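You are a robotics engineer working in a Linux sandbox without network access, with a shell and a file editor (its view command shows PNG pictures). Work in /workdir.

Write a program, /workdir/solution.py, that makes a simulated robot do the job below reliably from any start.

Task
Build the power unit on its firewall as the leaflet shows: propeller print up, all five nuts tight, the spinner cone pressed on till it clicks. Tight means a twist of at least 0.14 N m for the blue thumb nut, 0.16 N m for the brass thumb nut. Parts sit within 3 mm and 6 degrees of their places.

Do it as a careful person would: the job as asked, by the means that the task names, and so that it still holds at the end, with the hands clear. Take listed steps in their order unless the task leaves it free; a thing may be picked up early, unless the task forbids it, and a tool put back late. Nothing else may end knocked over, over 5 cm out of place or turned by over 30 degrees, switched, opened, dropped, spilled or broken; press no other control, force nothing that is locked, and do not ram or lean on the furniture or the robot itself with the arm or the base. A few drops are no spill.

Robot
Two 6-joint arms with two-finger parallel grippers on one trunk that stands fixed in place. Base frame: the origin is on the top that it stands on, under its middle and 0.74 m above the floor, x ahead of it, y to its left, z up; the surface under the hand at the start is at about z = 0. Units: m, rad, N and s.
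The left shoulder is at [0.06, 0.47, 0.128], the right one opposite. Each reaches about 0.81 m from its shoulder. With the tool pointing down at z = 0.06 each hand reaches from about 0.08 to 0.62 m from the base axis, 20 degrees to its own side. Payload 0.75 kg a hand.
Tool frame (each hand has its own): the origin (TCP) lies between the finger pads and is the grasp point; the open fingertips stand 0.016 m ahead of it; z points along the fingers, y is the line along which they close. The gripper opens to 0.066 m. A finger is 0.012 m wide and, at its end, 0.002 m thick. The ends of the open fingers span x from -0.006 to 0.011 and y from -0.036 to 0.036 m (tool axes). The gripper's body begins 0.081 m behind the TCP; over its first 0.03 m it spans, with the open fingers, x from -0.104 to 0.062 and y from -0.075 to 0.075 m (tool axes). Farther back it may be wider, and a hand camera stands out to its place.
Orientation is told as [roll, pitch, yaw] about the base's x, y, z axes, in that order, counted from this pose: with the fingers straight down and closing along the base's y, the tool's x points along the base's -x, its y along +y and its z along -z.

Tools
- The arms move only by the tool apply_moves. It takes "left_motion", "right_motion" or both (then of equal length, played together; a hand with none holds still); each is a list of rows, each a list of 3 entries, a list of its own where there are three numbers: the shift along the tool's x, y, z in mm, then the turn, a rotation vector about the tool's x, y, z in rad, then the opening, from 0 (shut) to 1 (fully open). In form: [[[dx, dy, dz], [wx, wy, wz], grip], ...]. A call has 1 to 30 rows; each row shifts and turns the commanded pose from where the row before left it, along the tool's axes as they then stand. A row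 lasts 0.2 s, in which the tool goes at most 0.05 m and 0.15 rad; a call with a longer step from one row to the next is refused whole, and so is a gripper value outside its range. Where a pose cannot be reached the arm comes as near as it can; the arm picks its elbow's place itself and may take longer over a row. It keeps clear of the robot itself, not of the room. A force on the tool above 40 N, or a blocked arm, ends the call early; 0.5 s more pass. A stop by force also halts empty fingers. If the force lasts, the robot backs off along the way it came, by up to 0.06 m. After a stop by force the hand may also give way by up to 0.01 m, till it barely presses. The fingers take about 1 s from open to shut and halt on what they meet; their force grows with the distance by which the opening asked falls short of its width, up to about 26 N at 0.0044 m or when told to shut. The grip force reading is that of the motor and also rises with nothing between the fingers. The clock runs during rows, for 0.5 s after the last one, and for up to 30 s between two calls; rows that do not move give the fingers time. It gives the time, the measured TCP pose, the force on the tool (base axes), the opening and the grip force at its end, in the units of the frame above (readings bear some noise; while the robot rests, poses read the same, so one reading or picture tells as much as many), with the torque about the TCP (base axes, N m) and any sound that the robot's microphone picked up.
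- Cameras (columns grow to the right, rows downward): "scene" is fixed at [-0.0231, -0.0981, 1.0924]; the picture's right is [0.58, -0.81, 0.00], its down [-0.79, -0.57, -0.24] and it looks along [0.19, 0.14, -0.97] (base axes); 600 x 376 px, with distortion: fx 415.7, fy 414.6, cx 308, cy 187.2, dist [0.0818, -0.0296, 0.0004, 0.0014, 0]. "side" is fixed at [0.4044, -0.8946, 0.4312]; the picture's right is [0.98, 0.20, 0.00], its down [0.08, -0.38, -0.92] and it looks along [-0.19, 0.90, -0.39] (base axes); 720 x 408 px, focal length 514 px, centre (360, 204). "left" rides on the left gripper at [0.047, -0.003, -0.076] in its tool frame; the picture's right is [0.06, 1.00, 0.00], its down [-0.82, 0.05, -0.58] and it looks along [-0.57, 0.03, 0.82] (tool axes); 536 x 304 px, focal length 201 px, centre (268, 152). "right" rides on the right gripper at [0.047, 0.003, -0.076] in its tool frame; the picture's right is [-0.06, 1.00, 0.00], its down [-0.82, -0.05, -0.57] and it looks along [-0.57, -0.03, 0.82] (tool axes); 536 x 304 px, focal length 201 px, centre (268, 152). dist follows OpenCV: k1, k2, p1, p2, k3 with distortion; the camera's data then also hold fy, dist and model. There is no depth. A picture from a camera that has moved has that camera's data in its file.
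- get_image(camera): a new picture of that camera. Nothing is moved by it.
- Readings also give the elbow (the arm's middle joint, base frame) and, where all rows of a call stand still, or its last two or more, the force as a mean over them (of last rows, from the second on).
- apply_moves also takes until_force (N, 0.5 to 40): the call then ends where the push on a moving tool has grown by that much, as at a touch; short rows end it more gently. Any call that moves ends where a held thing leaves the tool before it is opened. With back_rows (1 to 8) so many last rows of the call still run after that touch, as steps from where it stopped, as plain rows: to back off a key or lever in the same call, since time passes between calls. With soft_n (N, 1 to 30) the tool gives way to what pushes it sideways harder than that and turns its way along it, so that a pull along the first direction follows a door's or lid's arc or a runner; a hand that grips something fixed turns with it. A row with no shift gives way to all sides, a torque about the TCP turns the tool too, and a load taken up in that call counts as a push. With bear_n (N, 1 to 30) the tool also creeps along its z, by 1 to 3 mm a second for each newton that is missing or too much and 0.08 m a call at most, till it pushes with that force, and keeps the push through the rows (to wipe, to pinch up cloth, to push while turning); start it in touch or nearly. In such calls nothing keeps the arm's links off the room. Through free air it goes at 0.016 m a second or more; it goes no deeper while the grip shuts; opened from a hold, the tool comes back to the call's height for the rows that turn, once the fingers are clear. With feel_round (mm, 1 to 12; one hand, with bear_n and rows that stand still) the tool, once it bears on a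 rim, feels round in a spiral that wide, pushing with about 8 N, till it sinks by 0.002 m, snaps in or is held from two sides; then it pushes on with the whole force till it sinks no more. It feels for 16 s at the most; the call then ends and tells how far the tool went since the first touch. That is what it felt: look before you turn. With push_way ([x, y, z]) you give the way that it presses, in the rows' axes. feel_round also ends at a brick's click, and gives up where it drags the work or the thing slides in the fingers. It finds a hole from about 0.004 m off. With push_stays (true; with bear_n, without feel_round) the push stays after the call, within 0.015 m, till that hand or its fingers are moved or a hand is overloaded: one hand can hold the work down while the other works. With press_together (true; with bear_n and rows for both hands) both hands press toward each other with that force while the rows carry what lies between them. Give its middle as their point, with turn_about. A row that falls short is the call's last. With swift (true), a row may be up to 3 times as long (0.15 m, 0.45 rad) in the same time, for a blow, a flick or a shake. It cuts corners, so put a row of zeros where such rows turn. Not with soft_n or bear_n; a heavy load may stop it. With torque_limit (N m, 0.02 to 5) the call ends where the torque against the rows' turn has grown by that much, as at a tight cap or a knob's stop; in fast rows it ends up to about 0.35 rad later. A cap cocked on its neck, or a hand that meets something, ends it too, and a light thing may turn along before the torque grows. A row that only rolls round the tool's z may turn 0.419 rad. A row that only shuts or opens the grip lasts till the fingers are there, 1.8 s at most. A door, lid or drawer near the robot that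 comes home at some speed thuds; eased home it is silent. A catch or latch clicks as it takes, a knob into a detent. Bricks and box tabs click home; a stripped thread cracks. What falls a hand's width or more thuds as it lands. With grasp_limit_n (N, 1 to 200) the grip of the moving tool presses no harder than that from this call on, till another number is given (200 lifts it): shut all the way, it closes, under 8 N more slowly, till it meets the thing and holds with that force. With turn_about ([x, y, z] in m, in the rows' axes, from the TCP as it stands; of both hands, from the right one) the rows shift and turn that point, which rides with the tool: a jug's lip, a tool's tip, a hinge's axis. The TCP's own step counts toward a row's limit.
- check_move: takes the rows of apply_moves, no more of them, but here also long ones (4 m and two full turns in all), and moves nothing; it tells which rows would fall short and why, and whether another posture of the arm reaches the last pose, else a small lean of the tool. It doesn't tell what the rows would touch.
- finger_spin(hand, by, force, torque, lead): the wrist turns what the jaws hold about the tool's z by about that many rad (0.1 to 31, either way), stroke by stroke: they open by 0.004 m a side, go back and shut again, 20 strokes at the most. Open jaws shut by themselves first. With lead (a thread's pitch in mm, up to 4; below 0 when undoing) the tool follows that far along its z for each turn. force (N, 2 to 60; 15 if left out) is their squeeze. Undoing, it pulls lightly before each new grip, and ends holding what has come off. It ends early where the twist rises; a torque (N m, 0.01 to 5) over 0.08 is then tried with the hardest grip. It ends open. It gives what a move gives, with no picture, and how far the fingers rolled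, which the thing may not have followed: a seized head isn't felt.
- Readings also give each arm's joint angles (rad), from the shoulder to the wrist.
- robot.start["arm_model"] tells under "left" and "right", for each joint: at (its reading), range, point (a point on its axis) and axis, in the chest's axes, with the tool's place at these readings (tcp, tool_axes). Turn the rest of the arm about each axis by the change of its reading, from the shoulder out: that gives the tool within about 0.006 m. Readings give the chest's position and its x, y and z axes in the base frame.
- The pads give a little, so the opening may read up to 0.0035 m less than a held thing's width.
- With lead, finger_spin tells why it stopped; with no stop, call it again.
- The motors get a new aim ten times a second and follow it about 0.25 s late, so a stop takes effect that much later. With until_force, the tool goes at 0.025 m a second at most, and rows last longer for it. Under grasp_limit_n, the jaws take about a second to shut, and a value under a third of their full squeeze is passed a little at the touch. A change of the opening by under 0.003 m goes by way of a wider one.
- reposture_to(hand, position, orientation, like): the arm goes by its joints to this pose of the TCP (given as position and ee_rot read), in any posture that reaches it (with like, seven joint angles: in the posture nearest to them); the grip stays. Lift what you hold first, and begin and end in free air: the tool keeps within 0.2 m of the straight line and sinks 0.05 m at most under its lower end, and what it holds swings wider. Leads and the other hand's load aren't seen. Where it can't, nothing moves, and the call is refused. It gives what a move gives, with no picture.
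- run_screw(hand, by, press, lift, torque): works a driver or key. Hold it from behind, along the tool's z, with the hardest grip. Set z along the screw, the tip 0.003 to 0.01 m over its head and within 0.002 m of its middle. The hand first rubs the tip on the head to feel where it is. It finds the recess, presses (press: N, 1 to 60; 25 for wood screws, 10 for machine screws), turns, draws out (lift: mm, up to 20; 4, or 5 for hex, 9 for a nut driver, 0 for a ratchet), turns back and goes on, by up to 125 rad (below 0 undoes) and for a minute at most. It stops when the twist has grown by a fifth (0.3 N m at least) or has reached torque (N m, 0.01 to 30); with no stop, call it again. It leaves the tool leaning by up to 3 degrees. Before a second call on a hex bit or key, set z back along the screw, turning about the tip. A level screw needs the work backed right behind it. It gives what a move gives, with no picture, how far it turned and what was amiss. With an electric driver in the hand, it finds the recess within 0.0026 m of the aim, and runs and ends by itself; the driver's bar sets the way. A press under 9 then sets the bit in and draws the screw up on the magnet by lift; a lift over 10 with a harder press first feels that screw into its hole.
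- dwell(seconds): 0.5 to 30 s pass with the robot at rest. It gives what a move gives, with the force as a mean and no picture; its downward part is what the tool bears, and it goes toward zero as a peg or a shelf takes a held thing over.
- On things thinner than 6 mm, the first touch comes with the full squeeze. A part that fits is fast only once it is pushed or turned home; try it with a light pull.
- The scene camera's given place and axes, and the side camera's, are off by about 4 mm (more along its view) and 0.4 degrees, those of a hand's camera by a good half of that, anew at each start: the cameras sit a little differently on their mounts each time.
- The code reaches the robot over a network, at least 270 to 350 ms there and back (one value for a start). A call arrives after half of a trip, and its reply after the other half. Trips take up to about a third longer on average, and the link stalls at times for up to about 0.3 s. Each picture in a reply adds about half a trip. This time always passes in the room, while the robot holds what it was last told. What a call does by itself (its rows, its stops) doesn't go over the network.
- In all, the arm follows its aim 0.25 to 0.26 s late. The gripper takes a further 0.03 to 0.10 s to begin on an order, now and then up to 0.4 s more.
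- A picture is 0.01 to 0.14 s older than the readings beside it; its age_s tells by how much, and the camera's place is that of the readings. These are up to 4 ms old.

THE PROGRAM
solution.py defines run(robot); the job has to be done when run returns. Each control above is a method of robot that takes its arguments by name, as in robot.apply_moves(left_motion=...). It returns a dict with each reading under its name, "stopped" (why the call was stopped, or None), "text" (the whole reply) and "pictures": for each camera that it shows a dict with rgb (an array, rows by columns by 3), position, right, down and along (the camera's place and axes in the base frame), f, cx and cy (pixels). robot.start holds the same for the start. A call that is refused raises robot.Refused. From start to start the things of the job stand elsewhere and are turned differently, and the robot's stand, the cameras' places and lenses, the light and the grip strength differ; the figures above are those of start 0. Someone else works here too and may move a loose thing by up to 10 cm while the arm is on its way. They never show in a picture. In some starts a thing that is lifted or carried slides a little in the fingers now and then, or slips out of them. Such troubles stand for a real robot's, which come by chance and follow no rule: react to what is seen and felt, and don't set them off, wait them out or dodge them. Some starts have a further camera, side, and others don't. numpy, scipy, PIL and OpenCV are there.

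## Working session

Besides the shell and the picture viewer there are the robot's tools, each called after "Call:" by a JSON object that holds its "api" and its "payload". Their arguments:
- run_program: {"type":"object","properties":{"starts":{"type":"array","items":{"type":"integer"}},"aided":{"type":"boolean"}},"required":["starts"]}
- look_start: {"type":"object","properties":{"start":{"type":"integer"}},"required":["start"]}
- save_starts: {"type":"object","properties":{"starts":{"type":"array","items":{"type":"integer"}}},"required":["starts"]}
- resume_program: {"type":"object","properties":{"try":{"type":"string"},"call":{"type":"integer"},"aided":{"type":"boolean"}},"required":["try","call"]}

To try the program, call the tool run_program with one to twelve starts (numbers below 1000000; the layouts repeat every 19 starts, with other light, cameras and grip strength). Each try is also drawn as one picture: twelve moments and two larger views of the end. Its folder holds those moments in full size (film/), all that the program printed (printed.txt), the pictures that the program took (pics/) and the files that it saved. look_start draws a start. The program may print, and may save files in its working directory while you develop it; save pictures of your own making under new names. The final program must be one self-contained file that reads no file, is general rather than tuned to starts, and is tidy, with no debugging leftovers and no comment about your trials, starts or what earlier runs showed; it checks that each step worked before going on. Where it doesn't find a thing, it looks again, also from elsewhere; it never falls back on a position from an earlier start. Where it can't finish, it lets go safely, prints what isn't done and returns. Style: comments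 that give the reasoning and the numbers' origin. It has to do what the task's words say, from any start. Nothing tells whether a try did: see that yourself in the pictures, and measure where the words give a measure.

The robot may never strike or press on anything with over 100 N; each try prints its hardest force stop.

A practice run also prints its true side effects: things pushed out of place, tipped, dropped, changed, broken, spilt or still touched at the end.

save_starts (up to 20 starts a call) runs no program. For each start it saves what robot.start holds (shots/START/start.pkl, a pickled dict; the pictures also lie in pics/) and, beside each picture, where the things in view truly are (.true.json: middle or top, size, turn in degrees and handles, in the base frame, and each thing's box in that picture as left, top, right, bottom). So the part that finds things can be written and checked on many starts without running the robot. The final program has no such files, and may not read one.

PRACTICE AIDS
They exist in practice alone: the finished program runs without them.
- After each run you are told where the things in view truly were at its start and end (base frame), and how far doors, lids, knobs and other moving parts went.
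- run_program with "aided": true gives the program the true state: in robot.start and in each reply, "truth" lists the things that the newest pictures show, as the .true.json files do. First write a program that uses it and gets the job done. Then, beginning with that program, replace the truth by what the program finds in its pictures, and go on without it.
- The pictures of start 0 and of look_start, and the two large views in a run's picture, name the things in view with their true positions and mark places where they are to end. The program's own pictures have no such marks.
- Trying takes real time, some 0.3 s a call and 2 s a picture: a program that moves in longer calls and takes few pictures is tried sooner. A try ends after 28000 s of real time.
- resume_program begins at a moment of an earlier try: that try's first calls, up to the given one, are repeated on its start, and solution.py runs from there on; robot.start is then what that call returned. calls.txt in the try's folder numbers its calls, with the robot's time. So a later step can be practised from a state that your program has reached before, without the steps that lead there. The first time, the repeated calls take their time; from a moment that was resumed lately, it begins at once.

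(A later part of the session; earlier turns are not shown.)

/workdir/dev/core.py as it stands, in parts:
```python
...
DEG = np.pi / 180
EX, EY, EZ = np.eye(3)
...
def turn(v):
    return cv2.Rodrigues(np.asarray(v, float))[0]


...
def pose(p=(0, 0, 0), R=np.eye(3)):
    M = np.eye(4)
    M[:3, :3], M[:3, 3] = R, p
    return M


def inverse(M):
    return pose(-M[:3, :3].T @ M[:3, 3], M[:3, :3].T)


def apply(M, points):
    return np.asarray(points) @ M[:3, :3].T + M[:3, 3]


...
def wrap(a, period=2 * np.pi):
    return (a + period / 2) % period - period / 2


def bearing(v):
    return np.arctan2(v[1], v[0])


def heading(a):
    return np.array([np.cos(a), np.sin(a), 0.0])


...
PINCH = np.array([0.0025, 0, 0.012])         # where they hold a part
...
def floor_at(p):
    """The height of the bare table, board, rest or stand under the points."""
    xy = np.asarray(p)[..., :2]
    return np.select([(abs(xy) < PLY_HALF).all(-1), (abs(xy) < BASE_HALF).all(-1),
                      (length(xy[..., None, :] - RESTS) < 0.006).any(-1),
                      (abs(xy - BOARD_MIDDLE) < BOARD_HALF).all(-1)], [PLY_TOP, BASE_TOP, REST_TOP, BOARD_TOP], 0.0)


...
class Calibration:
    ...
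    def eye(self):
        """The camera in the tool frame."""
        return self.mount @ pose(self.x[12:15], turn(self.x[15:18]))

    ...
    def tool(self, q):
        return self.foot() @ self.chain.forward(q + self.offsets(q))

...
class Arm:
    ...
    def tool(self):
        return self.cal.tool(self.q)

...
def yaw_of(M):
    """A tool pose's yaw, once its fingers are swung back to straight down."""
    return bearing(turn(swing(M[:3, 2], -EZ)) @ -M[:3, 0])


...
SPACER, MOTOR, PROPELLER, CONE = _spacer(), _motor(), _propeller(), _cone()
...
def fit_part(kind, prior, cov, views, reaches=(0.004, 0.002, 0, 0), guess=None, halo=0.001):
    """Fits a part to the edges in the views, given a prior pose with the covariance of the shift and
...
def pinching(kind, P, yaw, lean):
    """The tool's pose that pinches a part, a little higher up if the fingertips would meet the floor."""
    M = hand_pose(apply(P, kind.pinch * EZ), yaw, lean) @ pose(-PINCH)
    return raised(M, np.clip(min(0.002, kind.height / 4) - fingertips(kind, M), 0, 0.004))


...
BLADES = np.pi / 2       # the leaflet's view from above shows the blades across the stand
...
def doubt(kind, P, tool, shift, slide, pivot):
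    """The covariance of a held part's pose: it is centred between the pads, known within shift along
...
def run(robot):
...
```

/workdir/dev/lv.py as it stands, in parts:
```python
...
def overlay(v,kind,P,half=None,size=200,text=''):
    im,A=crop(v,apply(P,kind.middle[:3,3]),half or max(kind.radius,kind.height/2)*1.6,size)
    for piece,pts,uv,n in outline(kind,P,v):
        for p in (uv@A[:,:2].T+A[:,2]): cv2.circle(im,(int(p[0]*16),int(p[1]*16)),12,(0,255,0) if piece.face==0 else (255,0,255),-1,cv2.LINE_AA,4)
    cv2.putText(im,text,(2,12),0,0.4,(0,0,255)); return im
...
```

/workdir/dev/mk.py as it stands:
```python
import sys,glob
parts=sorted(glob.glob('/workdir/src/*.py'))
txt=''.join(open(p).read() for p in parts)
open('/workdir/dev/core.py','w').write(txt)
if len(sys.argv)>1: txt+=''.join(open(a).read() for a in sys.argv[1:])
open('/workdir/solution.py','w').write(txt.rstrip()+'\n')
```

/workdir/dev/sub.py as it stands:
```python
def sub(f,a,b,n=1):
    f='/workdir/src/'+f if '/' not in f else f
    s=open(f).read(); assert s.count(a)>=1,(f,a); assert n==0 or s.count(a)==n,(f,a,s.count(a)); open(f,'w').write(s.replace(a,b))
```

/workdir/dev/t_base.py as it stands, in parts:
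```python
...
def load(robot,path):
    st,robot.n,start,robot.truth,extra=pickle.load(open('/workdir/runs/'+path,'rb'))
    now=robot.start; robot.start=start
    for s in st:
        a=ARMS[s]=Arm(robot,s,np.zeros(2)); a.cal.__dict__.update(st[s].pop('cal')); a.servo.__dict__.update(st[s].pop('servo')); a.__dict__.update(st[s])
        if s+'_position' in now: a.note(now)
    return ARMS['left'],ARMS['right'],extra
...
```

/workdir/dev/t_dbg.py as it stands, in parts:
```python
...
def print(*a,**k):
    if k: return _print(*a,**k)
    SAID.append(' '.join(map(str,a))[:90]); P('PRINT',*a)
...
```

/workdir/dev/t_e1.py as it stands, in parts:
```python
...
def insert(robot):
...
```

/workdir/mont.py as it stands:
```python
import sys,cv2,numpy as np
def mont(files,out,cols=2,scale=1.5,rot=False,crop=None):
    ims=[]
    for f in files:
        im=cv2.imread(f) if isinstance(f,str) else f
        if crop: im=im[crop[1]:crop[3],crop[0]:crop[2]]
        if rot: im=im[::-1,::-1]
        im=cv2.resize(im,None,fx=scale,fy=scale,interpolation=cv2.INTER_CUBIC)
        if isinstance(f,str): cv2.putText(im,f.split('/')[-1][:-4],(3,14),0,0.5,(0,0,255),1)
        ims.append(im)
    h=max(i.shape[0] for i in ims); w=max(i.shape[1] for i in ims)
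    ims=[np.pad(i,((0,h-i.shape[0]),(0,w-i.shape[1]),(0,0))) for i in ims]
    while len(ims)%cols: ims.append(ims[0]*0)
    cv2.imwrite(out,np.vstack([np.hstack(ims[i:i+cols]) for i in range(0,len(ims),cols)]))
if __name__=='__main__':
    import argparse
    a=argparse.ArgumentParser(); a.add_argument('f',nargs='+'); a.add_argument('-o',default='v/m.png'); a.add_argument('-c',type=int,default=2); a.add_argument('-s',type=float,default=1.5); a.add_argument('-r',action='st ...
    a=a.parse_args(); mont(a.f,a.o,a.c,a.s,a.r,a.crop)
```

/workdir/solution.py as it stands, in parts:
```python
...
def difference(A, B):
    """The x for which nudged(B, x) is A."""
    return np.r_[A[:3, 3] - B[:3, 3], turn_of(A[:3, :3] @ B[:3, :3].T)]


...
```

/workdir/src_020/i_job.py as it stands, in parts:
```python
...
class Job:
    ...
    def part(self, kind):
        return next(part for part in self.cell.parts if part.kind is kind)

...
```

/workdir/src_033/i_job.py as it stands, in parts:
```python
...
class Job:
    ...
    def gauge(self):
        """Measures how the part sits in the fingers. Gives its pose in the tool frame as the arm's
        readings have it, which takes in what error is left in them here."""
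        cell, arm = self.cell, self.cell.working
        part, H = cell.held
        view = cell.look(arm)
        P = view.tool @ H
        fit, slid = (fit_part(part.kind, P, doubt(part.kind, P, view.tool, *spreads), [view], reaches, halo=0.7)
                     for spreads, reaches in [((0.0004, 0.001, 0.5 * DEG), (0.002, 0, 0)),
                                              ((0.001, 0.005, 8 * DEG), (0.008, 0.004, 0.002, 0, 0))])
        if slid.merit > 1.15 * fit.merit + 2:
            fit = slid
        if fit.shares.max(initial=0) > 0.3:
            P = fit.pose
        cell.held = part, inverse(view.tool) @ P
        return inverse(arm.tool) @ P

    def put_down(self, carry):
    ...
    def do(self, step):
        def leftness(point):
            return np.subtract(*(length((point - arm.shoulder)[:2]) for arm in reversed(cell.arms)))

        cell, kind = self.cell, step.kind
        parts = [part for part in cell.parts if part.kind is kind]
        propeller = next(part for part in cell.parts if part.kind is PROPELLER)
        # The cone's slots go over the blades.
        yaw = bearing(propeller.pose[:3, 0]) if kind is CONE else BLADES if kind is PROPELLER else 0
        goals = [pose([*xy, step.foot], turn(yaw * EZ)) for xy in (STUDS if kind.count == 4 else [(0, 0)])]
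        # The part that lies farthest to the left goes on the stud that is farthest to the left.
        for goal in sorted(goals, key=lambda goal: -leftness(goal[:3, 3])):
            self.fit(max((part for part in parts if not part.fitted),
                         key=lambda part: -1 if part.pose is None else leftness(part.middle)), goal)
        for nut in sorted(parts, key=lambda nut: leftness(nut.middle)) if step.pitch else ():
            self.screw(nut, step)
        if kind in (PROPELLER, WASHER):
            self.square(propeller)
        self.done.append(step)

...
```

```bash
cd /workdir/dev && cat > u20.py <<'E'
from lv import *
rows=[]; ims=[]
for f in sorted(glob.glob('/workdir/v/cone_*.pkl')):
    tr,_,V=pickle.load(open(f,'rb')); run=f[-16:-4]
    t=[t for t in tr if 'cone' in t['name']][0]
    g=[i for i,v in enumerate(V) if v.opening==0.046]; 
    g=[i for i in g if apply(V[i-1].tool,PINCH)[2]<0.08]
    if not g: continue
    g=g[-1]; tk,ga=V[g-1],V[g]
    known=t['tilt']==0 and int(run[-3:])%19!=15
    p=apply(tk.tool,PINCH); P0=pose([*p[:2],float(floor_at(p))],turn(yaw_of(tk.tool)*EZ))
    out=[]
    # as it is: the planned pose is the inspected one
    fits=[]
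    for d in (-4,0,4):
        P=P0@pose(R=turn(d*DEG*EZ))
        fit=fit_part(CONE,P,np.diag([0.002,0.002,0.0002,0.3*DEG,0.3*DEG,10*DEG])**2,[tk],(0.003,0.002,0.002,0,0,0,0),halo=0.7)
        fits.append(fit)
    ty=[wrap(bearing(fit.pose[:3,0])-yaw_of(tk.tool),np.pi)/DEG for fit in fits]
    true=wrap(t['yaw']*DEG-yaw_of(tk.tool),np.pi)/DEG if known else np.nan
    H=inverse(pinching(CONE,np.eye(4),0,0)); gy=[]; gf=[]
    for d in (-4,0,4):
        P=ga.tool@H@pose(R=turn(d*DEG*EZ)); cov=doubt(CONE,P,ga.tool,0.001,0.003,3*DEG); w=np.r_[0,0,0,10*DEG*P[:3,2]]
        fit=fit_part(CONE,P,cov+np.outer(w,w),[ga],(0.004,0.002,0.002,0,0,0,0),halo=0.7); gf.append(fit)
        gy.append(wrap(bearing(fit.pose[:3,0])-yaw_of(ga.tool),np.pi)/DEG)
    print(run,int(run[-3:])%19,'true %.1f'%true,'take',np.array(ty),'%.2f'%fits[1].shares[0],'gauge',np.array(gy),'%.2f'%gf[1].shares[0])
    rows.append([true,*ty,*gy])
    if int(run[-3:]) in (251,232,237,256,219,245,236,239): ims.append(np.vstack([overlay(tk,CONE,fits[1].pose,0.034,240,run),overlay(ga,CONE,gf[1].pose,0.036,240)]))
r=np.array(rows); k=~np.isnan(r[:,0])
print('mean',(r[k,1:]-r[k,:1]).mean(0),'sd',(r[k,1:]-r[k,:1]).std(0),'true sd',r[k,0].std())
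cv2.imwrite('/workdir/v/u1.png',np.hstack(ims))
E
timeout 500 python3 u20.py
```

```text
025_start212 3 true -0.7 take [-4.01 -0.43  2.25] 0.64 gauge [-1.86 -0.54  4.33] 0.23
025_start213 4 true -0.1 take [-5.5   2.71  3.74] 0.63 gauge [-1.67 -1.55 -1.43] 0.38
025_start214 5 true nan take [-1.78 -0.98  3.87] 0.58 gauge [-0.99 -0.74 -0.4 ] 0.42
025_start215 6 true 0.7 take [-1.53 -1.01  4.06] 0.56 gauge [2.24 2.52 2.78] 0.41
025_start216 7 true -0.2 take [-2.14  1.38  4.82] 0.69 gauge [-2.5  -0.48  5.12] 0.21
025_start217 8 true -1.4 take [-4.86  2.18  5.52] 0.58 gauge [-2.27 -1.85  5.57] 0.21
025_start218 9 true nan take [-2.9  -2.17  2.89] 0.70 gauge [-0.06  0.02  0.09] 0.45
025_start219 10 true nan take [-4.46  3.43  6.91] 0.68 gauge [1.47 1.49 1.56] 0.41
025_start220 11 true -1.0 take [-3.31 -3.1   2.96] 0.74 gauge [-1.34 -0.86 -0.66] 0.40
025_start221 12 true -0.0 take [-3.35  0.65  4.05] 0.64 gauge [-0.75 -0.68 -0.57] 0.35
025_start222 13 true nan take [-7.65  2.99  3.54] 0.58 gauge [1.45 1.69 1.76] 0.42
027_start224 15 true nan take [-4.41 -0.99  2.09] 0.54 gauge [-2.79 -2.72 -2.66] 0.43
027_start226 17 true -0.1 take [-4.9   1.69  5.72] 0.64 gauge [-4.43  0.28  4.87] 0.16
027_start227 18 true -0.2 take [-4.67 -1.49  3.52] 0.72 gauge [-0.75 -0.74 -0.78] 0.53
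027_start228 0 true nan take [-4.2  -1.92  3.16] 0.57 gauge [-0.21 -0.06  0.11] 0.46
027_start229 1 true -0.5 take [-6.34 -6.    3.15] 0.53 gauge [-5.89  4.96 11.5 ] 0.54
027_start230 2 true nan take [2.27 2.31 2.39] 0.73 gauge [-0.15  0.05  0.24] 0.61
027_start231 3 true -0.3 take [-3.2   0.32  4.52] 0.71 gauge [1.72 1.99 2.3 ] 0.46
027_start232 4 true 3.1 take [-4.62 -0.32  4.22] 0.53 gauge [-4.32  3.15  3.48] 0.37
027_start233 5 true nan take [-4.54  0.28  4.26] 0.62 gauge [-1.3  -1.27 -1.25] 0.49
027_start234 6 true 0.1 take [-4.11 -2.6   3.25] 0.61 gauge [0.82 1.07 1.41] 0.52
027_start243 15 true nan take [-5.99 -1.74  4.92] 0.60 gauge [0.3  0.5  0.78] 0.45
029_start235 7 true -0.2 take [-4.73 -1.37  2.35] 0.71 gauge [-3.67  3.17  3.72] 0.24
029_start236 8 true -1.3 take [-6.3   1.51  5.38] 0.61 gauge [-0.82  3.44  4.91] 0.19
029_start237 9 true nan take [-3.58 -0.66  2.76] 0.73 gauge [-5.18 -5.14 -5.18] 0.46
029_start239 11 true -1.3 take [-4.03 -3.76  3.01] 0.68 gauge [-1.8  -0.03  0.7 ] 0.31
029_start240 12 true 0.9 take [-2.73 -0.96  3.97] 0.68 gauge [-1.27 -1.09 -0.65] 0.40
029_start241 13 true nan take [-0.13  0.31  1.39] 0.67 gauge [0.98 1.04 1.07] 0.45
029_start242 14 true -0.0 take [-4.36 -1.86  4.06] 0.62 gauge [-3.19  2.94  4.26] 0.24
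029_start244 16 true nan take [-5.44  2.3   2.99] 0.71 gauge [-1.16 -0.97 -0.83] 0.58
029_start247 0 true nan take [-2.65 -0.63  6.41] 0.59 gauge [-0.35 -0.2  -0.03] 0.59
029_start263 16 true nan take [0.9  1.21 1.39] 0.67 gauge [-1.35 -1.13 -0.92] 0.61
033_start245 17 true -0.3 take [-3.81 -0.51  4.51] 0.63 gauge [-8.81 -4.51  3.14] 0.21
033_start246 18 true 0.4 take [-3.73 -3.11  3.69] 0.74 gauge [1.18 1.17 1.15] 0.45
033_start248 1 true -0.0 take [-5.82  6.05  6.75] 0.49 gauge [-0.1   4.62  5.66] 0.36
033_start249 2 true nan take [-2.34  2.65  3.15] 0.70 gauge [-0.2  -0.02  0.21] 0.62
033_start250 3 true -0.8 take [-7.01  0.84  5.06] 0.64 gauge [-1.9   0.63  5.45] 0.25
033_start251 4 true 1.4 take [-2.3  -1.62 -0.42] 0.60 gauge [1.76 2.32 2.74] 0.40
033_start253 6 true 1.4 take [-0.41  4.22  4.25] 0.63 gauge [1.92 1.96 1.84] 0.55
033_start256 9 true nan take [-3.62  2.05  2.41] 0.70 gauge [1.37 1.66 1.64] 0.42
033_start257 10 true nan take [-4.54 -0.07  4.7 ] 0.49 gauge [-1.69 -0.36 -0.1 ] 0.35
033_start260 13 true nan take [-2.46  1.94  4.  ] 0.57 gauge [-0.63 -0.49 -0.21] 0.43
033_start262 15 true nan take [-1.41  3.21  4.51] 0.69 gauge [-0.7  -0.63 -0.55] 0.49
033_start271 5 true nan take [-2.87  0.63  5.54] 0.58 gauge [-2.42 -2.35 -2.28] 0.42
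mean [-4.04 -0.25  3.96 -1.54  0.94  2.98] sd [1.42 2.7  1.85 2.62 2.18 3.17] true sd 0.9844493098988693
```

View /workdir/v/u1.png

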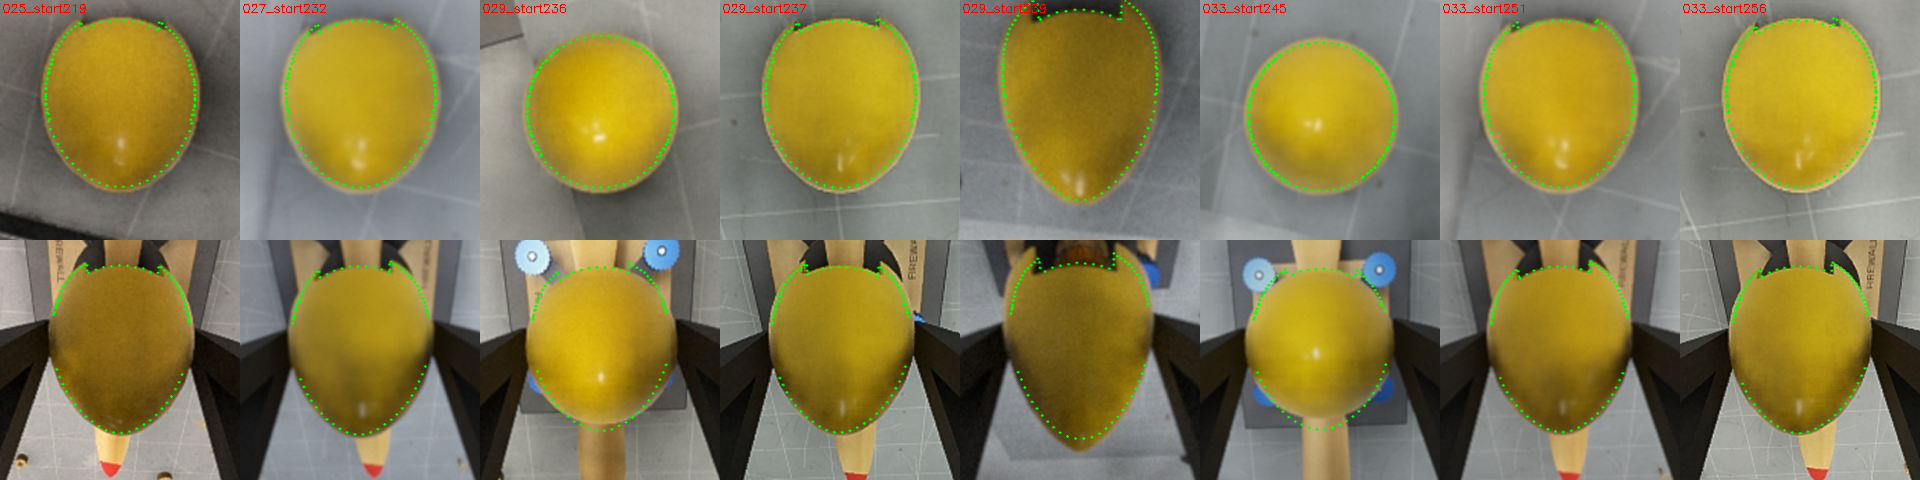

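```bash
cd /workdir/dev && cat > u21.py <<'E'
from lv import *
rows=[]
for f in sorted(glob.glob('/workdir/v/cone_*.pkl')):
    tr,_,V=pickle.load(open(f,'rb')); run=f[-16:-4]
    t=[t for t in tr if 'cone' in t['name']][0]
    g=[i for i,v in enumerate(V) if v.opening==0.046 and apply(V[i-1].tool,PINCH)[2]<0.08]
    if not g: continue
    g=g[-1]; tk,ga,af=V[g-1],V[g],V[g+1]
    known=t['tilt']==0 and int(run[-3:])%19!=15
    true=wrap(t['yaw']*DEG-yaw_of(tk.tool),np.pi)/DEG if known else np.nan
    lean=np.arctan2(-tk.tool[:3,2]@heading(yaw_of(tk.tool)),-tk.tool[2,2])
    best=None
    for s in (1,-1):
        M=pinching(CONE,np.eye(4),0,s*lean); d=abs((pose(R=turn(yaw_of(tk.tool)*EZ))@M)[:3,2]@tk.tool[:3,2])
        if best is None or d>best[0]: best=d,M,s*lean
    H=inverse(best[1]); P=ga.tool@H
    fit, slid = (fit_part(CONE, P, doubt(CONE, P, ga.tool, *spreads), [ga], reaches, halo=0.7)
                     for spreads, reaches in [((0.0004, 0.001, 0.5 * DEG), (0.002, 0, 0)),
                                              ((0.001, 0.005, 8 * DEG), (0.008, 0.004, 0.002, 0, 0))])
    y=lambda F: wrap(bearing(F.pose[:3,0])-yaw_of(ga.tool),np.pi)/DEG
    use=slid if slid.merit>1.15*fit.merit+2 else fit
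    w=np.r_[0,0,0,3*DEG*use.pose[:3,2]]
    fine=fit_part(CONE,use.pose,doubt(CONE,use.pose,ga.tool,0.001,0.001,DEG)+np.outer(w,w),[ga],(0.002,0.002,0,0,0,0),halo=0.7)
    PP=pose([0,0,0.107],turn(BLADES*EZ))
    pr=fit_part(PROPELLER.on_pin,PP,np.diag([0.0006,0.0006,0.003,DEG,DEG,3*DEG])**2,[V[g-2] if 0 else af],(0.004,0.002,0,0),halo=0.7)
    print(run,'%2d'%(int(run[-3:])%19),'lean %3.0f true %4.1f'%(best[2]/DEG,true),'| tight %4.1f (%.0f) slid %4.1f (%.0f) used %4.1f %.2f fine %4.1f'%(y(fit),fit.merit,y(slid),slid.merit,y(use),use.shares[0],y(fine)),
      '| tool at gauge %4.1f after %4.1f prop %4.1f'%(wrap(yaw_of(ga.tool)-BLADES,np.pi)/DEG,wrap(yaw_of(af.tool)-BLADES,np.pi)/DEG,wrap(bearing(pr.pose[:3,0])-BLADES,np.pi)/DEG))
    rows.append([true,y(use),y(fine)])
r=np.array(rows); k=~np.isnan(r[:,0]); print((r[k,1:]-r[k,:1]).mean(0),(r[k,1:]-r[k,:1]).std(0),r[k,0].std())
E
timeout 500 python3 u21.py
```

```text
025_start212  3 lean -11 true -0.7 | tight  0.1 (4) slid  4.8 (7) used  4.8 0.40 fine  5.4 | tool at gauge  0.2 after  1.0 prop -0.4
025_start213  4 lean   0 true -0.1 | tight -0.2 (0) slid -1.2 (6) used -1.2 0.38 fine -1.2 | tool at gauge  0.8 after  2.6 prop  0.3
025_start214  5 lean   0 true  nan | tight  0.9 (0) slid -0.9 (9) used -0.9 0.43 fine -1.5 | tool at gauge  1.0 after  1.1 prop -0.1
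025_start215  6 lean   1 true  0.7 | tight  0.4 (0) slid  2.6 (8) used  2.6 0.41 fine  3.2 | tool at gauge  1.6 after -0.8 prop  0.9
025_start216  7 lean -23 true -0.2 | tight  0.2 (12) slid  4.8 (13) used  0.2 0.47 fine  1.5 | tool at gauge -0.2 after  0.8 prop  1.6
025_start217  8 lean -18 true -1.4 | tight -0.0 (8) slid  0.5 (10) used -0.0 0.41 fine  0.1 | tool at gauge -0.3 after  1.1 prop -0.4
025_start218  9 lean  -0 true  nan | tight -0.0 (0) slid -0.2 (12) used -0.2 0.47 fine -0.7 | tool at gauge  1.3 after  1.2 prop  0.5
025_start219 10 lean   0 true  nan | tight -0.1 (0) slid  1.7 (9) used  1.7 0.43 fine  1.9 | tool at gauge -0.3 after -3.3 prop -0.5
025_start220 11 lean  18 true -1.0 | tight -0.4 (4) slid -2.3 (18) used -2.3 0.53 fine -2.5 | tool at gauge -0.6 after  0.6 prop -0.6
025_start221 12 lean  -1 true -0.0 | tight -0.2 (0) slid -0.4 (6) used -0.4 0.39 fine  0.2 | tool at gauge -0.4 after -0.1 prop -1.4
025_start222 13 lean   0 true  nan | tight  0.1 (0) slid  1.3 (8) used  1.3 0.41 fine  1.4 | tool at gauge -1.2 after -1.0 prop -0.3
027_start224 15 lean   0 true  nan | tight -0.1 (3) slid -2.6 (9) used -2.6 0.43 fine -2.6 | tool at gauge  0.6 after  2.0 prop  0.7
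027_start226 17 lean -25 true -0.1 | tight -0.2 (0) slid -3.5 (6) used -3.5 0.39 fine -4.2 | tool at gauge  1.1 after  1.2 prop -0.4
027_start227 18 lean  -1 true -0.2 | tight -0.2 (9) slid -0.8 (15) used -0.8 0.52 fine -0.6 | tool at gauge  0.2 after  2.3 prop  0.1
027_start228  0 lean  -0 true  nan | tight  0.5 (0) slid -0.2 (12) used -0.2 0.47 fine -0.5 | tool at gauge  0.8 after  1.6 prop  0.9
027_start229  1 lean  24 true -0.5 | tight -0.1 (0) slid -2.9 (20) used -2.9 0.54 fine -1.9 | tool at gauge -1.3 after  0.1 prop -0.9
027_start230  2 lean   6 true  nan | tight  0.3 (0) slid  0.3 (17) used  0.3 0.53 fine  0.5 | tool at gauge  0.9 after  1.9 prop  0.9
027_start231  3 lean  -5 true -0.3 | tight -0.1 (8) slid -0.6 (11) used -0.1 0.42 fine -1.5 | tool at gauge  0.2 after  0.8 prop -0.1
027_start232  4 lean   0 true  3.1 | tight -0.1 (0) slid  3.1 (5) used  3.1 0.37 fine  3.9 | tool at gauge  1.3 after  3.1 prop  0.7
027_start233  5 lean   0 true  nan | tight -0.3 (0) slid -1.2 (13) used -1.2 0.49 fine -1.3 | tool at gauge  0.5 after  1.4 prop -0.2
027_start234  6 lean   6 true  0.1 | tight -0.4 (10) slid  1.2 (16) used  1.2 0.52 fine  0.9 | tool at gauge  1.2 after  1.0 prop  0.2
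027_start243 15 lean   0 true  nan | tight -0.1 (0) slid  0.5 (12) used  0.5 0.47 fine  0.3 | tool at gauge -0.5 after -1.0 prop  0.7
029_start235  7 lean -24 true -0.2 | tight  0.2 (6) slid  1.3 (9) used  1.3 0.44 fine  0.7 | tool at gauge  1.7 after  2.3 prop  0.9
029_start236  8 lean -18 true -1.3 | tight  0.1 (4) slid  0.3 (10) used  0.3 0.44 fine  0.6 | tool at gauge  1.1 after  2.1 prop -0.2
029_start237  9 lean  -0 true  nan | tight -0.4 (11) slid -5.1 (13) used -0.4 0.45 fine -3.7 | tool at gauge  0.0 after  5.2 prop -0.7
029_start239 11 lean  18 true -1.3 | tight  0.4 (3) slid -1.1 (19) used -1.1 0.54 fine -1.9 | tool at gauge  0.7 after  1.1 prop  0.2
029_start240 12 lean  -0 true  0.9 | tight -0.3 (0) slid -0.7 (9) used -0.7 0.42 fine -1.3 | tool at gauge  0.7 after  1.7 prop -0.3
029_start241 13 lean   0 true  nan | tight -0.0 (0) slid  0.9 (10) used  0.9 0.45 fine  0.7 | tool at gauge  0.9 after  0.1 prop  1.0
029_start242 14 lean -13 true -0.0 | tight  0.1 (0) slid  1.2 (6) used  1.2 0.38 fine  1.8 | tool at gauge  1.3 after  1.6 prop -0.3
029_start244 16 lean   6 true  nan | tight -1.1 (0) slid -1.1 (14) used -1.1 0.50 fine -0.7 | tool at gauge  0.1 after  1.5 prop -0.6
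029_start247  0 lean   6 true  nan | tight  0.4 (0) slid  0.1 (18) used  0.1 0.55 fine -0.0 | tool at gauge  0.6 after  0.9 prop  0.5
029_start263 16 lean   6 true  nan | tight -0.5 (12) slid -1.3 (18) used -1.3 0.53 fine -1.1 | tool at gauge -0.2 after  0.5 prop -1.0
033_start245 17 lean -25 true -0.3 | tight  0.1 (0) slid -0.9 (7) used -0.9 0.41 fine -1.2 | tool at gauge  1.0 after  3.1 prop  0.1
033_start246 18 lean  -1 true  0.4 | tight -0.0 (0) slid  1.0 (11) used  1.0 0.46 fine  0.6 | tool at gauge  0.9 after  1.8 prop  1.8
033_start248  1 lean  24 true -0.0 | tight  0.4 (11) slid -3.5 (24) used -3.5 0.57 fine -2.7 | tool at gauge -1.2 after -1.2 prop -0.5
033_start249  2 lean   6 true  nan | tight -0.4 (2) slid  0.3 (15) used  0.3 0.50 fine  0.3 | tool at gauge  0.9 after  2.1 prop  1.2
033_start250  3 lean -11 true -0.8 | tight  0.1 (3) slid  4.4 (5) used  0.1 0.34 fine  0.5 | tool at gauge  0.4 after  0.7 prop -0.4
033_start251  4 lean   0 true  1.4 | tight -0.1 (7) slid  2.0 (8) used -0.1 0.40 fine  1.2 | tool at gauge  0.7 after  2.3 prop  0.4
033_start253  6 lean   0 true  1.4 | tight  0.5 (4) slid  2.0 (16) used  2.0 0.54 fine  1.7 | tool at gauge  1.3 after -0.5 prop  0.5
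033_start256  9 lean  -0 true  nan | tight -0.3 (0) slid  0.4 (10) used  0.4 0.45 fine  0.7 | tool at gauge  0.6 after  0.1 prop  0.1
033_start257 10 lean  -6 true  nan | tight  0.0 (0) slid  0.4 (7) used  0.4 0.40 fine  0.5 | tool at gauge  1.0 after  0.3 prop -0.6
033_start260 13 lean   0 true  nan | tight  0.3 (0) slid -0.6 (9) used -0.6 0.42 fine -0.7 | tool at gauge  0.2 after  0.2 prop  0.2
033_start262 15 lean   1 true  nan | tight  0.4 (1) slid -0.5 (15) used -0.5 0.51 fine -0.1 | tool at gauge  0.7 after  1.2 prop  1.9
033_start271  5 lean  -0 true  nan | tight -0.3 (0) slid -2.3 (9) used -2.3 0.43 fine -2.0 | tool at gauge  0.4 after -0.4 prop -0.7
[0.04 0.17] [1.87 2.01] 0.9844493098988693
```

```bash
cd /workdir && cat dev/sub.py && cat src/a_geom.py | sed -n 1,140p
```

```text
def sub(f,a,b,n=1):
    f='/workdir/src/'+f if '/' not in f else f
    s=open(f).read(); assert s.count(a)>=1,(f,a); assert n==0 or s.count(a)==n,(f,a,s.count(a)); open(f,'w').write(s.replace(a,b))
"""Builds the power unit on its firewall, in the leaflet's order: four spacers, the motor, four blue
nuts, the backplate, the propeller, the washer, the brass nut and the spinner cone.

The arms' readings are millimetres and degrees off, which is more than the parts' play. So all is
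measured with the hand cameras against the board's ruling and the firewall, and each picture also
refines a model of the arm. A part is looked at just before it is taken, measured again in the fingers,
felt on to its pin and then looked at there. One that lies on its side or out of reach is first set
upright on a free spot. Nuts are turned till the wrist reads their twist; the cone is pressed till it
is heard to click. A step that fails is tried again from a fresh look.
"""
from collections import namedtuple
from dataclasses import dataclass, replace
from functools import cached_property

import cv2
import numpy as np

# ------------------------------------------------------------------------------------------------
# Geometry. Poses are 4 x 4 matrices. "World" is the stand's frame at the start: the origin lies on the
# table under the middle of the firewall, with the axes along the board's edges (about the base's).
# ------------------------------------------------------------------------------------------------
MM = 1e-3
DEG = np.pi / 180
EX, EY, EZ = np.eye(3)
DOWN = np.diag([-1.0, 1.0, -1.0])      # the tool's axes with the fingers straight down, yaw 0


def turn(v):
    return cv2.Rodrigues(np.asarray(v, float))[0]


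def turn_of(R):
    """The rotation vector of R; exact for tiny angles too, which OpenCV rounds to zero."""
    s = np.array([R[2, 1] - R[1, 2], R[0, 2] - R[2, 0], R[1, 0] - R[0, 1]]) / 2
    return s if s @ s < 1e-6 and np.trace(R) > 0 else cv2.Rodrigues(R)[0].ravel()


def pose(p=(0, 0, 0), R=np.eye(3)):
    M = np.eye(4)
    M[:3, :3], M[:3, 3] = R, p
    return M


def inverse(M):
    return pose(-M[:3, :3].T @ M[:3, 3], M[:3, :3].T)


def apply(M, points):
    return np.asarray(points) @ M[:3, :3].T + M[:3, 3]


def nudged(M, x):
    """M shifted by x[:3] and turned about its own origin by x[3:], both in world axes."""
    return pose(M[:3, 3] + x[:3], turn(x[3:]) @ M[:3, :3])


def difference(A, B):
    """The x for which nudged(B, x) is A."""
    return np.r_[A[:3, 3] - B[:3, 3], turn_of(A[:3, :3] @ B[:3, :3].T)]


def raised(M, dz):
    return pose(dz * EZ) @ M


def length(v):
    return np.linalg.norm(v, axis=-1)


def unit(v):
    return v / (length(v)[..., None] + 1e-12)


def wrap(a, period=2 * np.pi):
    return (a + period / 2) % period - period / 2


def bearing(v):
    return np.arctan2(v[1], v[0])


def heading(a):
    return np.array([np.cos(a), np.sin(a), 0.0])


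def swing(a, b):
    """The shortest rotation vector that takes the direction a to b."""
    c = np.cross(a, b)
    return unit(c) * np.arctan2(length(c), np.dot(a, b))


def hand_pose(p, yaw, lean=0.0):
    """A tool pose whose camera faces along yaw; lean > 0 points the fingers that way too."""
    return pose(p, turn(yaw * EZ) @ turn(-lean * EY) @ DOWN)


def ring(radius, z, n=24):
    a = np.arange(n) * 2 * np.pi / n
    return np.c_[radius * np.cos(a), radius * np.sin(a), np.full(n, z)]
```

```bash
cd /workdir && python3 - <<'E'
import sys; sys.path.insert(0,'dev')
from sub import sub
sub('i_job.py','''        if fit.shares.max(initial=0) > 0.3:
            P = fit.pose
''','''        if fit.shares.max(initial=0) > 0.3:
            # The cone's turn shows within 2 degrees here and showed within 1.5 on the table: both count.
            spin = difference(fit.pose, P)[3:] @ P[:3, 2] if part.kind is CONE else 0
            P = fit.pose @ pose(R=turn(-0.6 * spin * EZ))
''')
sub('i_job.py','''        # The cone's slots go over the blades.
        yaw = bearing(propeller.pose[:3, 0]) if kind is CONE else BLADES if kind is PROPELLER else 0
''','''        yaw = BLADES if kind in (PROPELLER, CONE) else 0
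        if kind is CONE:       # its slots go over the blades, which may stand a little off their place
            yaw += wrap(bearing(propeller.pose[:3, 0]) - BLADES, np.pi) / 2
''')
E
python3 dev/mk.py && diff solution.py sol_033.py; awk 'length>120' solution.py | wc -l; cat dev/dry.py | head -60; (timeout 280 python3 dev/dry.py 4 | tail -3) & (timeout 280 python3 dev/dry.py 16 | tail -3); wait
```

```text
1843,1845c1843
<             # The cone's turn shows within 2 degrees here and showed within 1.5 on the table: both count.
<             spin = difference(fit.pose, P)[3:] @ P[:3, 2] if part.kind is CONE else 0
<             P = fit.pose @ pose(R=turn(-0.6 * spin * EZ))
---
>             P = fit.pose
2134,2136c2132,2133
<         yaw = BLADES if kind in (PROPELLER, CONE) else 0
<         if kind is CONE:       # its slots go over the blades, which may stand a little off their place
<             yaw += wrap(bearing(propeller.pose[:3, 0]) - BLADES, np.pi) / 2
---
>         # The cone's slots go over the blades.
>         yaw = bearing(propeller.pose[:3, 0]) if kind is CONE else BLADES if kind is PROPELLER else 0
0
"""Dry run of the job without pictures."""
import sys,time; sys.path.insert(0,'/workdir/dev'); sys.path.insert(0,'/workdir')
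import core as S, pickle, numpy as np, types
sys.modules['solution']=S
import fake
L=int(sys.argv[1]); st,ps=pickle.load(open('v/lay%d.pkl'%L,'rb'))
class F(fake.Fake):
    def __init__(s):
        s.start=st; s.t=0; s.n=0; s.turned=0; s.width=0.01
        s.ch={k:S.Chain(s.start,k) for k in('left','right')}; s.q={k:np.array(s.start[k+'_joint angles'])[S.Chain.MOVING] for k in s.ch}
        s.M={k:s.ch[k].forward(s.q[k]) for k in s.ch}; s.g={k:.066 for k in s.ch}
    def apply_moves(s,**k):
        o=super().apply_moves(**k); s.n+=1
        for side in s.ch:
            if s.g[side]==0: o[side+'_opening']=s.width-0.0015
        if k.get('torque_limit')==0.12:
            s.turned+=1
            if s.turned%9==0: o['stopped']='torque'
        s.slow=len(k.get('left_motion') or k.get('right_motion'))==2 and not k.get('torque_limit')
        return o
f=F(); c=[t['centre'] for t in st['truth'] if 'stand' in t['name']][0]; pics=[0]
def look(self,arm):
    arm.cal.x[6:8]=-np.array(c[:2]); arm.cal.sightings.append(0); pics[0]+=1; f.t+=0.7
    return types.SimpleNamespace(tool=arm.tool,stand=1)
S.Cell.look=look
def refresh(self,views,near=None):
    global cell; cell=self
    if all(p.pose is None for p in self.parts):
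        for p,(n,P) in zip(self.parts,ps): p.pose=P
    return []
S.Cell.refresh=refresh
def recognise(kind,xy,views):
    p=min((p for p in cell.parts if p.kind is kind and p.pose is not None),key=lambda p:S.length(p.middle-xy)); f.width=kind.width
    P=p.pose
    if getattr(p,'moved',0):
        t=S.tilt_of(P); rest=min([0,*kind.resting],key=lambda r:abs(r*S.DEG-t))*S.DEG
        ax=S.unit(np.cross(S.EZ,P[:3,2])); P=S.on_floor(kind,p.middle,S.turn(ax*(rest-t))@P[:3,:3],S.floor_at(P[:3,3]))
    p.moved=1
    return S.Fit(P,10,np.array([.8,.8]))
S.recognise=recognise; S.print_shows=lambda *a:True
S.fit_part=lambda kind,P,*a,**k:S.Fit(P,10,np.array([.8]))
def bear(self,n,way,**o):
    self.glide(S.PINCH,S.apply(self.tool,S.PINCH)-S.EZ*max(way-0.003,0)); self.heard+='snap'; return True
S.Arm.bear=bear; S.Arm.twist=property(lambda s:0.3*f.slow)
_do=S.Job.do; T=[]
def do(self,step): _do(self,step); T.append('%s %.0f'%(step.kind.name[:5],f.t))
S.Job.do=do
S.run(f); print(L,'time %.0f'%f.t,'calls',f.n,'pics',pics[0],'cpu %.0f'%time.process_time(),T)
The power unit is built.
16 time 1479 calls 681 pics 121 cpu 25 ['space 311', 'motor 373', 'blue  998', 'backp 1041', 'prope 1141', 'washe 1235', 'brass 1389', 'cone 1475']
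The power unit is built.
4 time 1536 calls 698 pics 125 cpu 29 ['space 311', 'motor 372', 'blue  1087', 'backp 1131', 'prope 1230', 'washe 1324', 'brass 1489', 'cone 1531']
```

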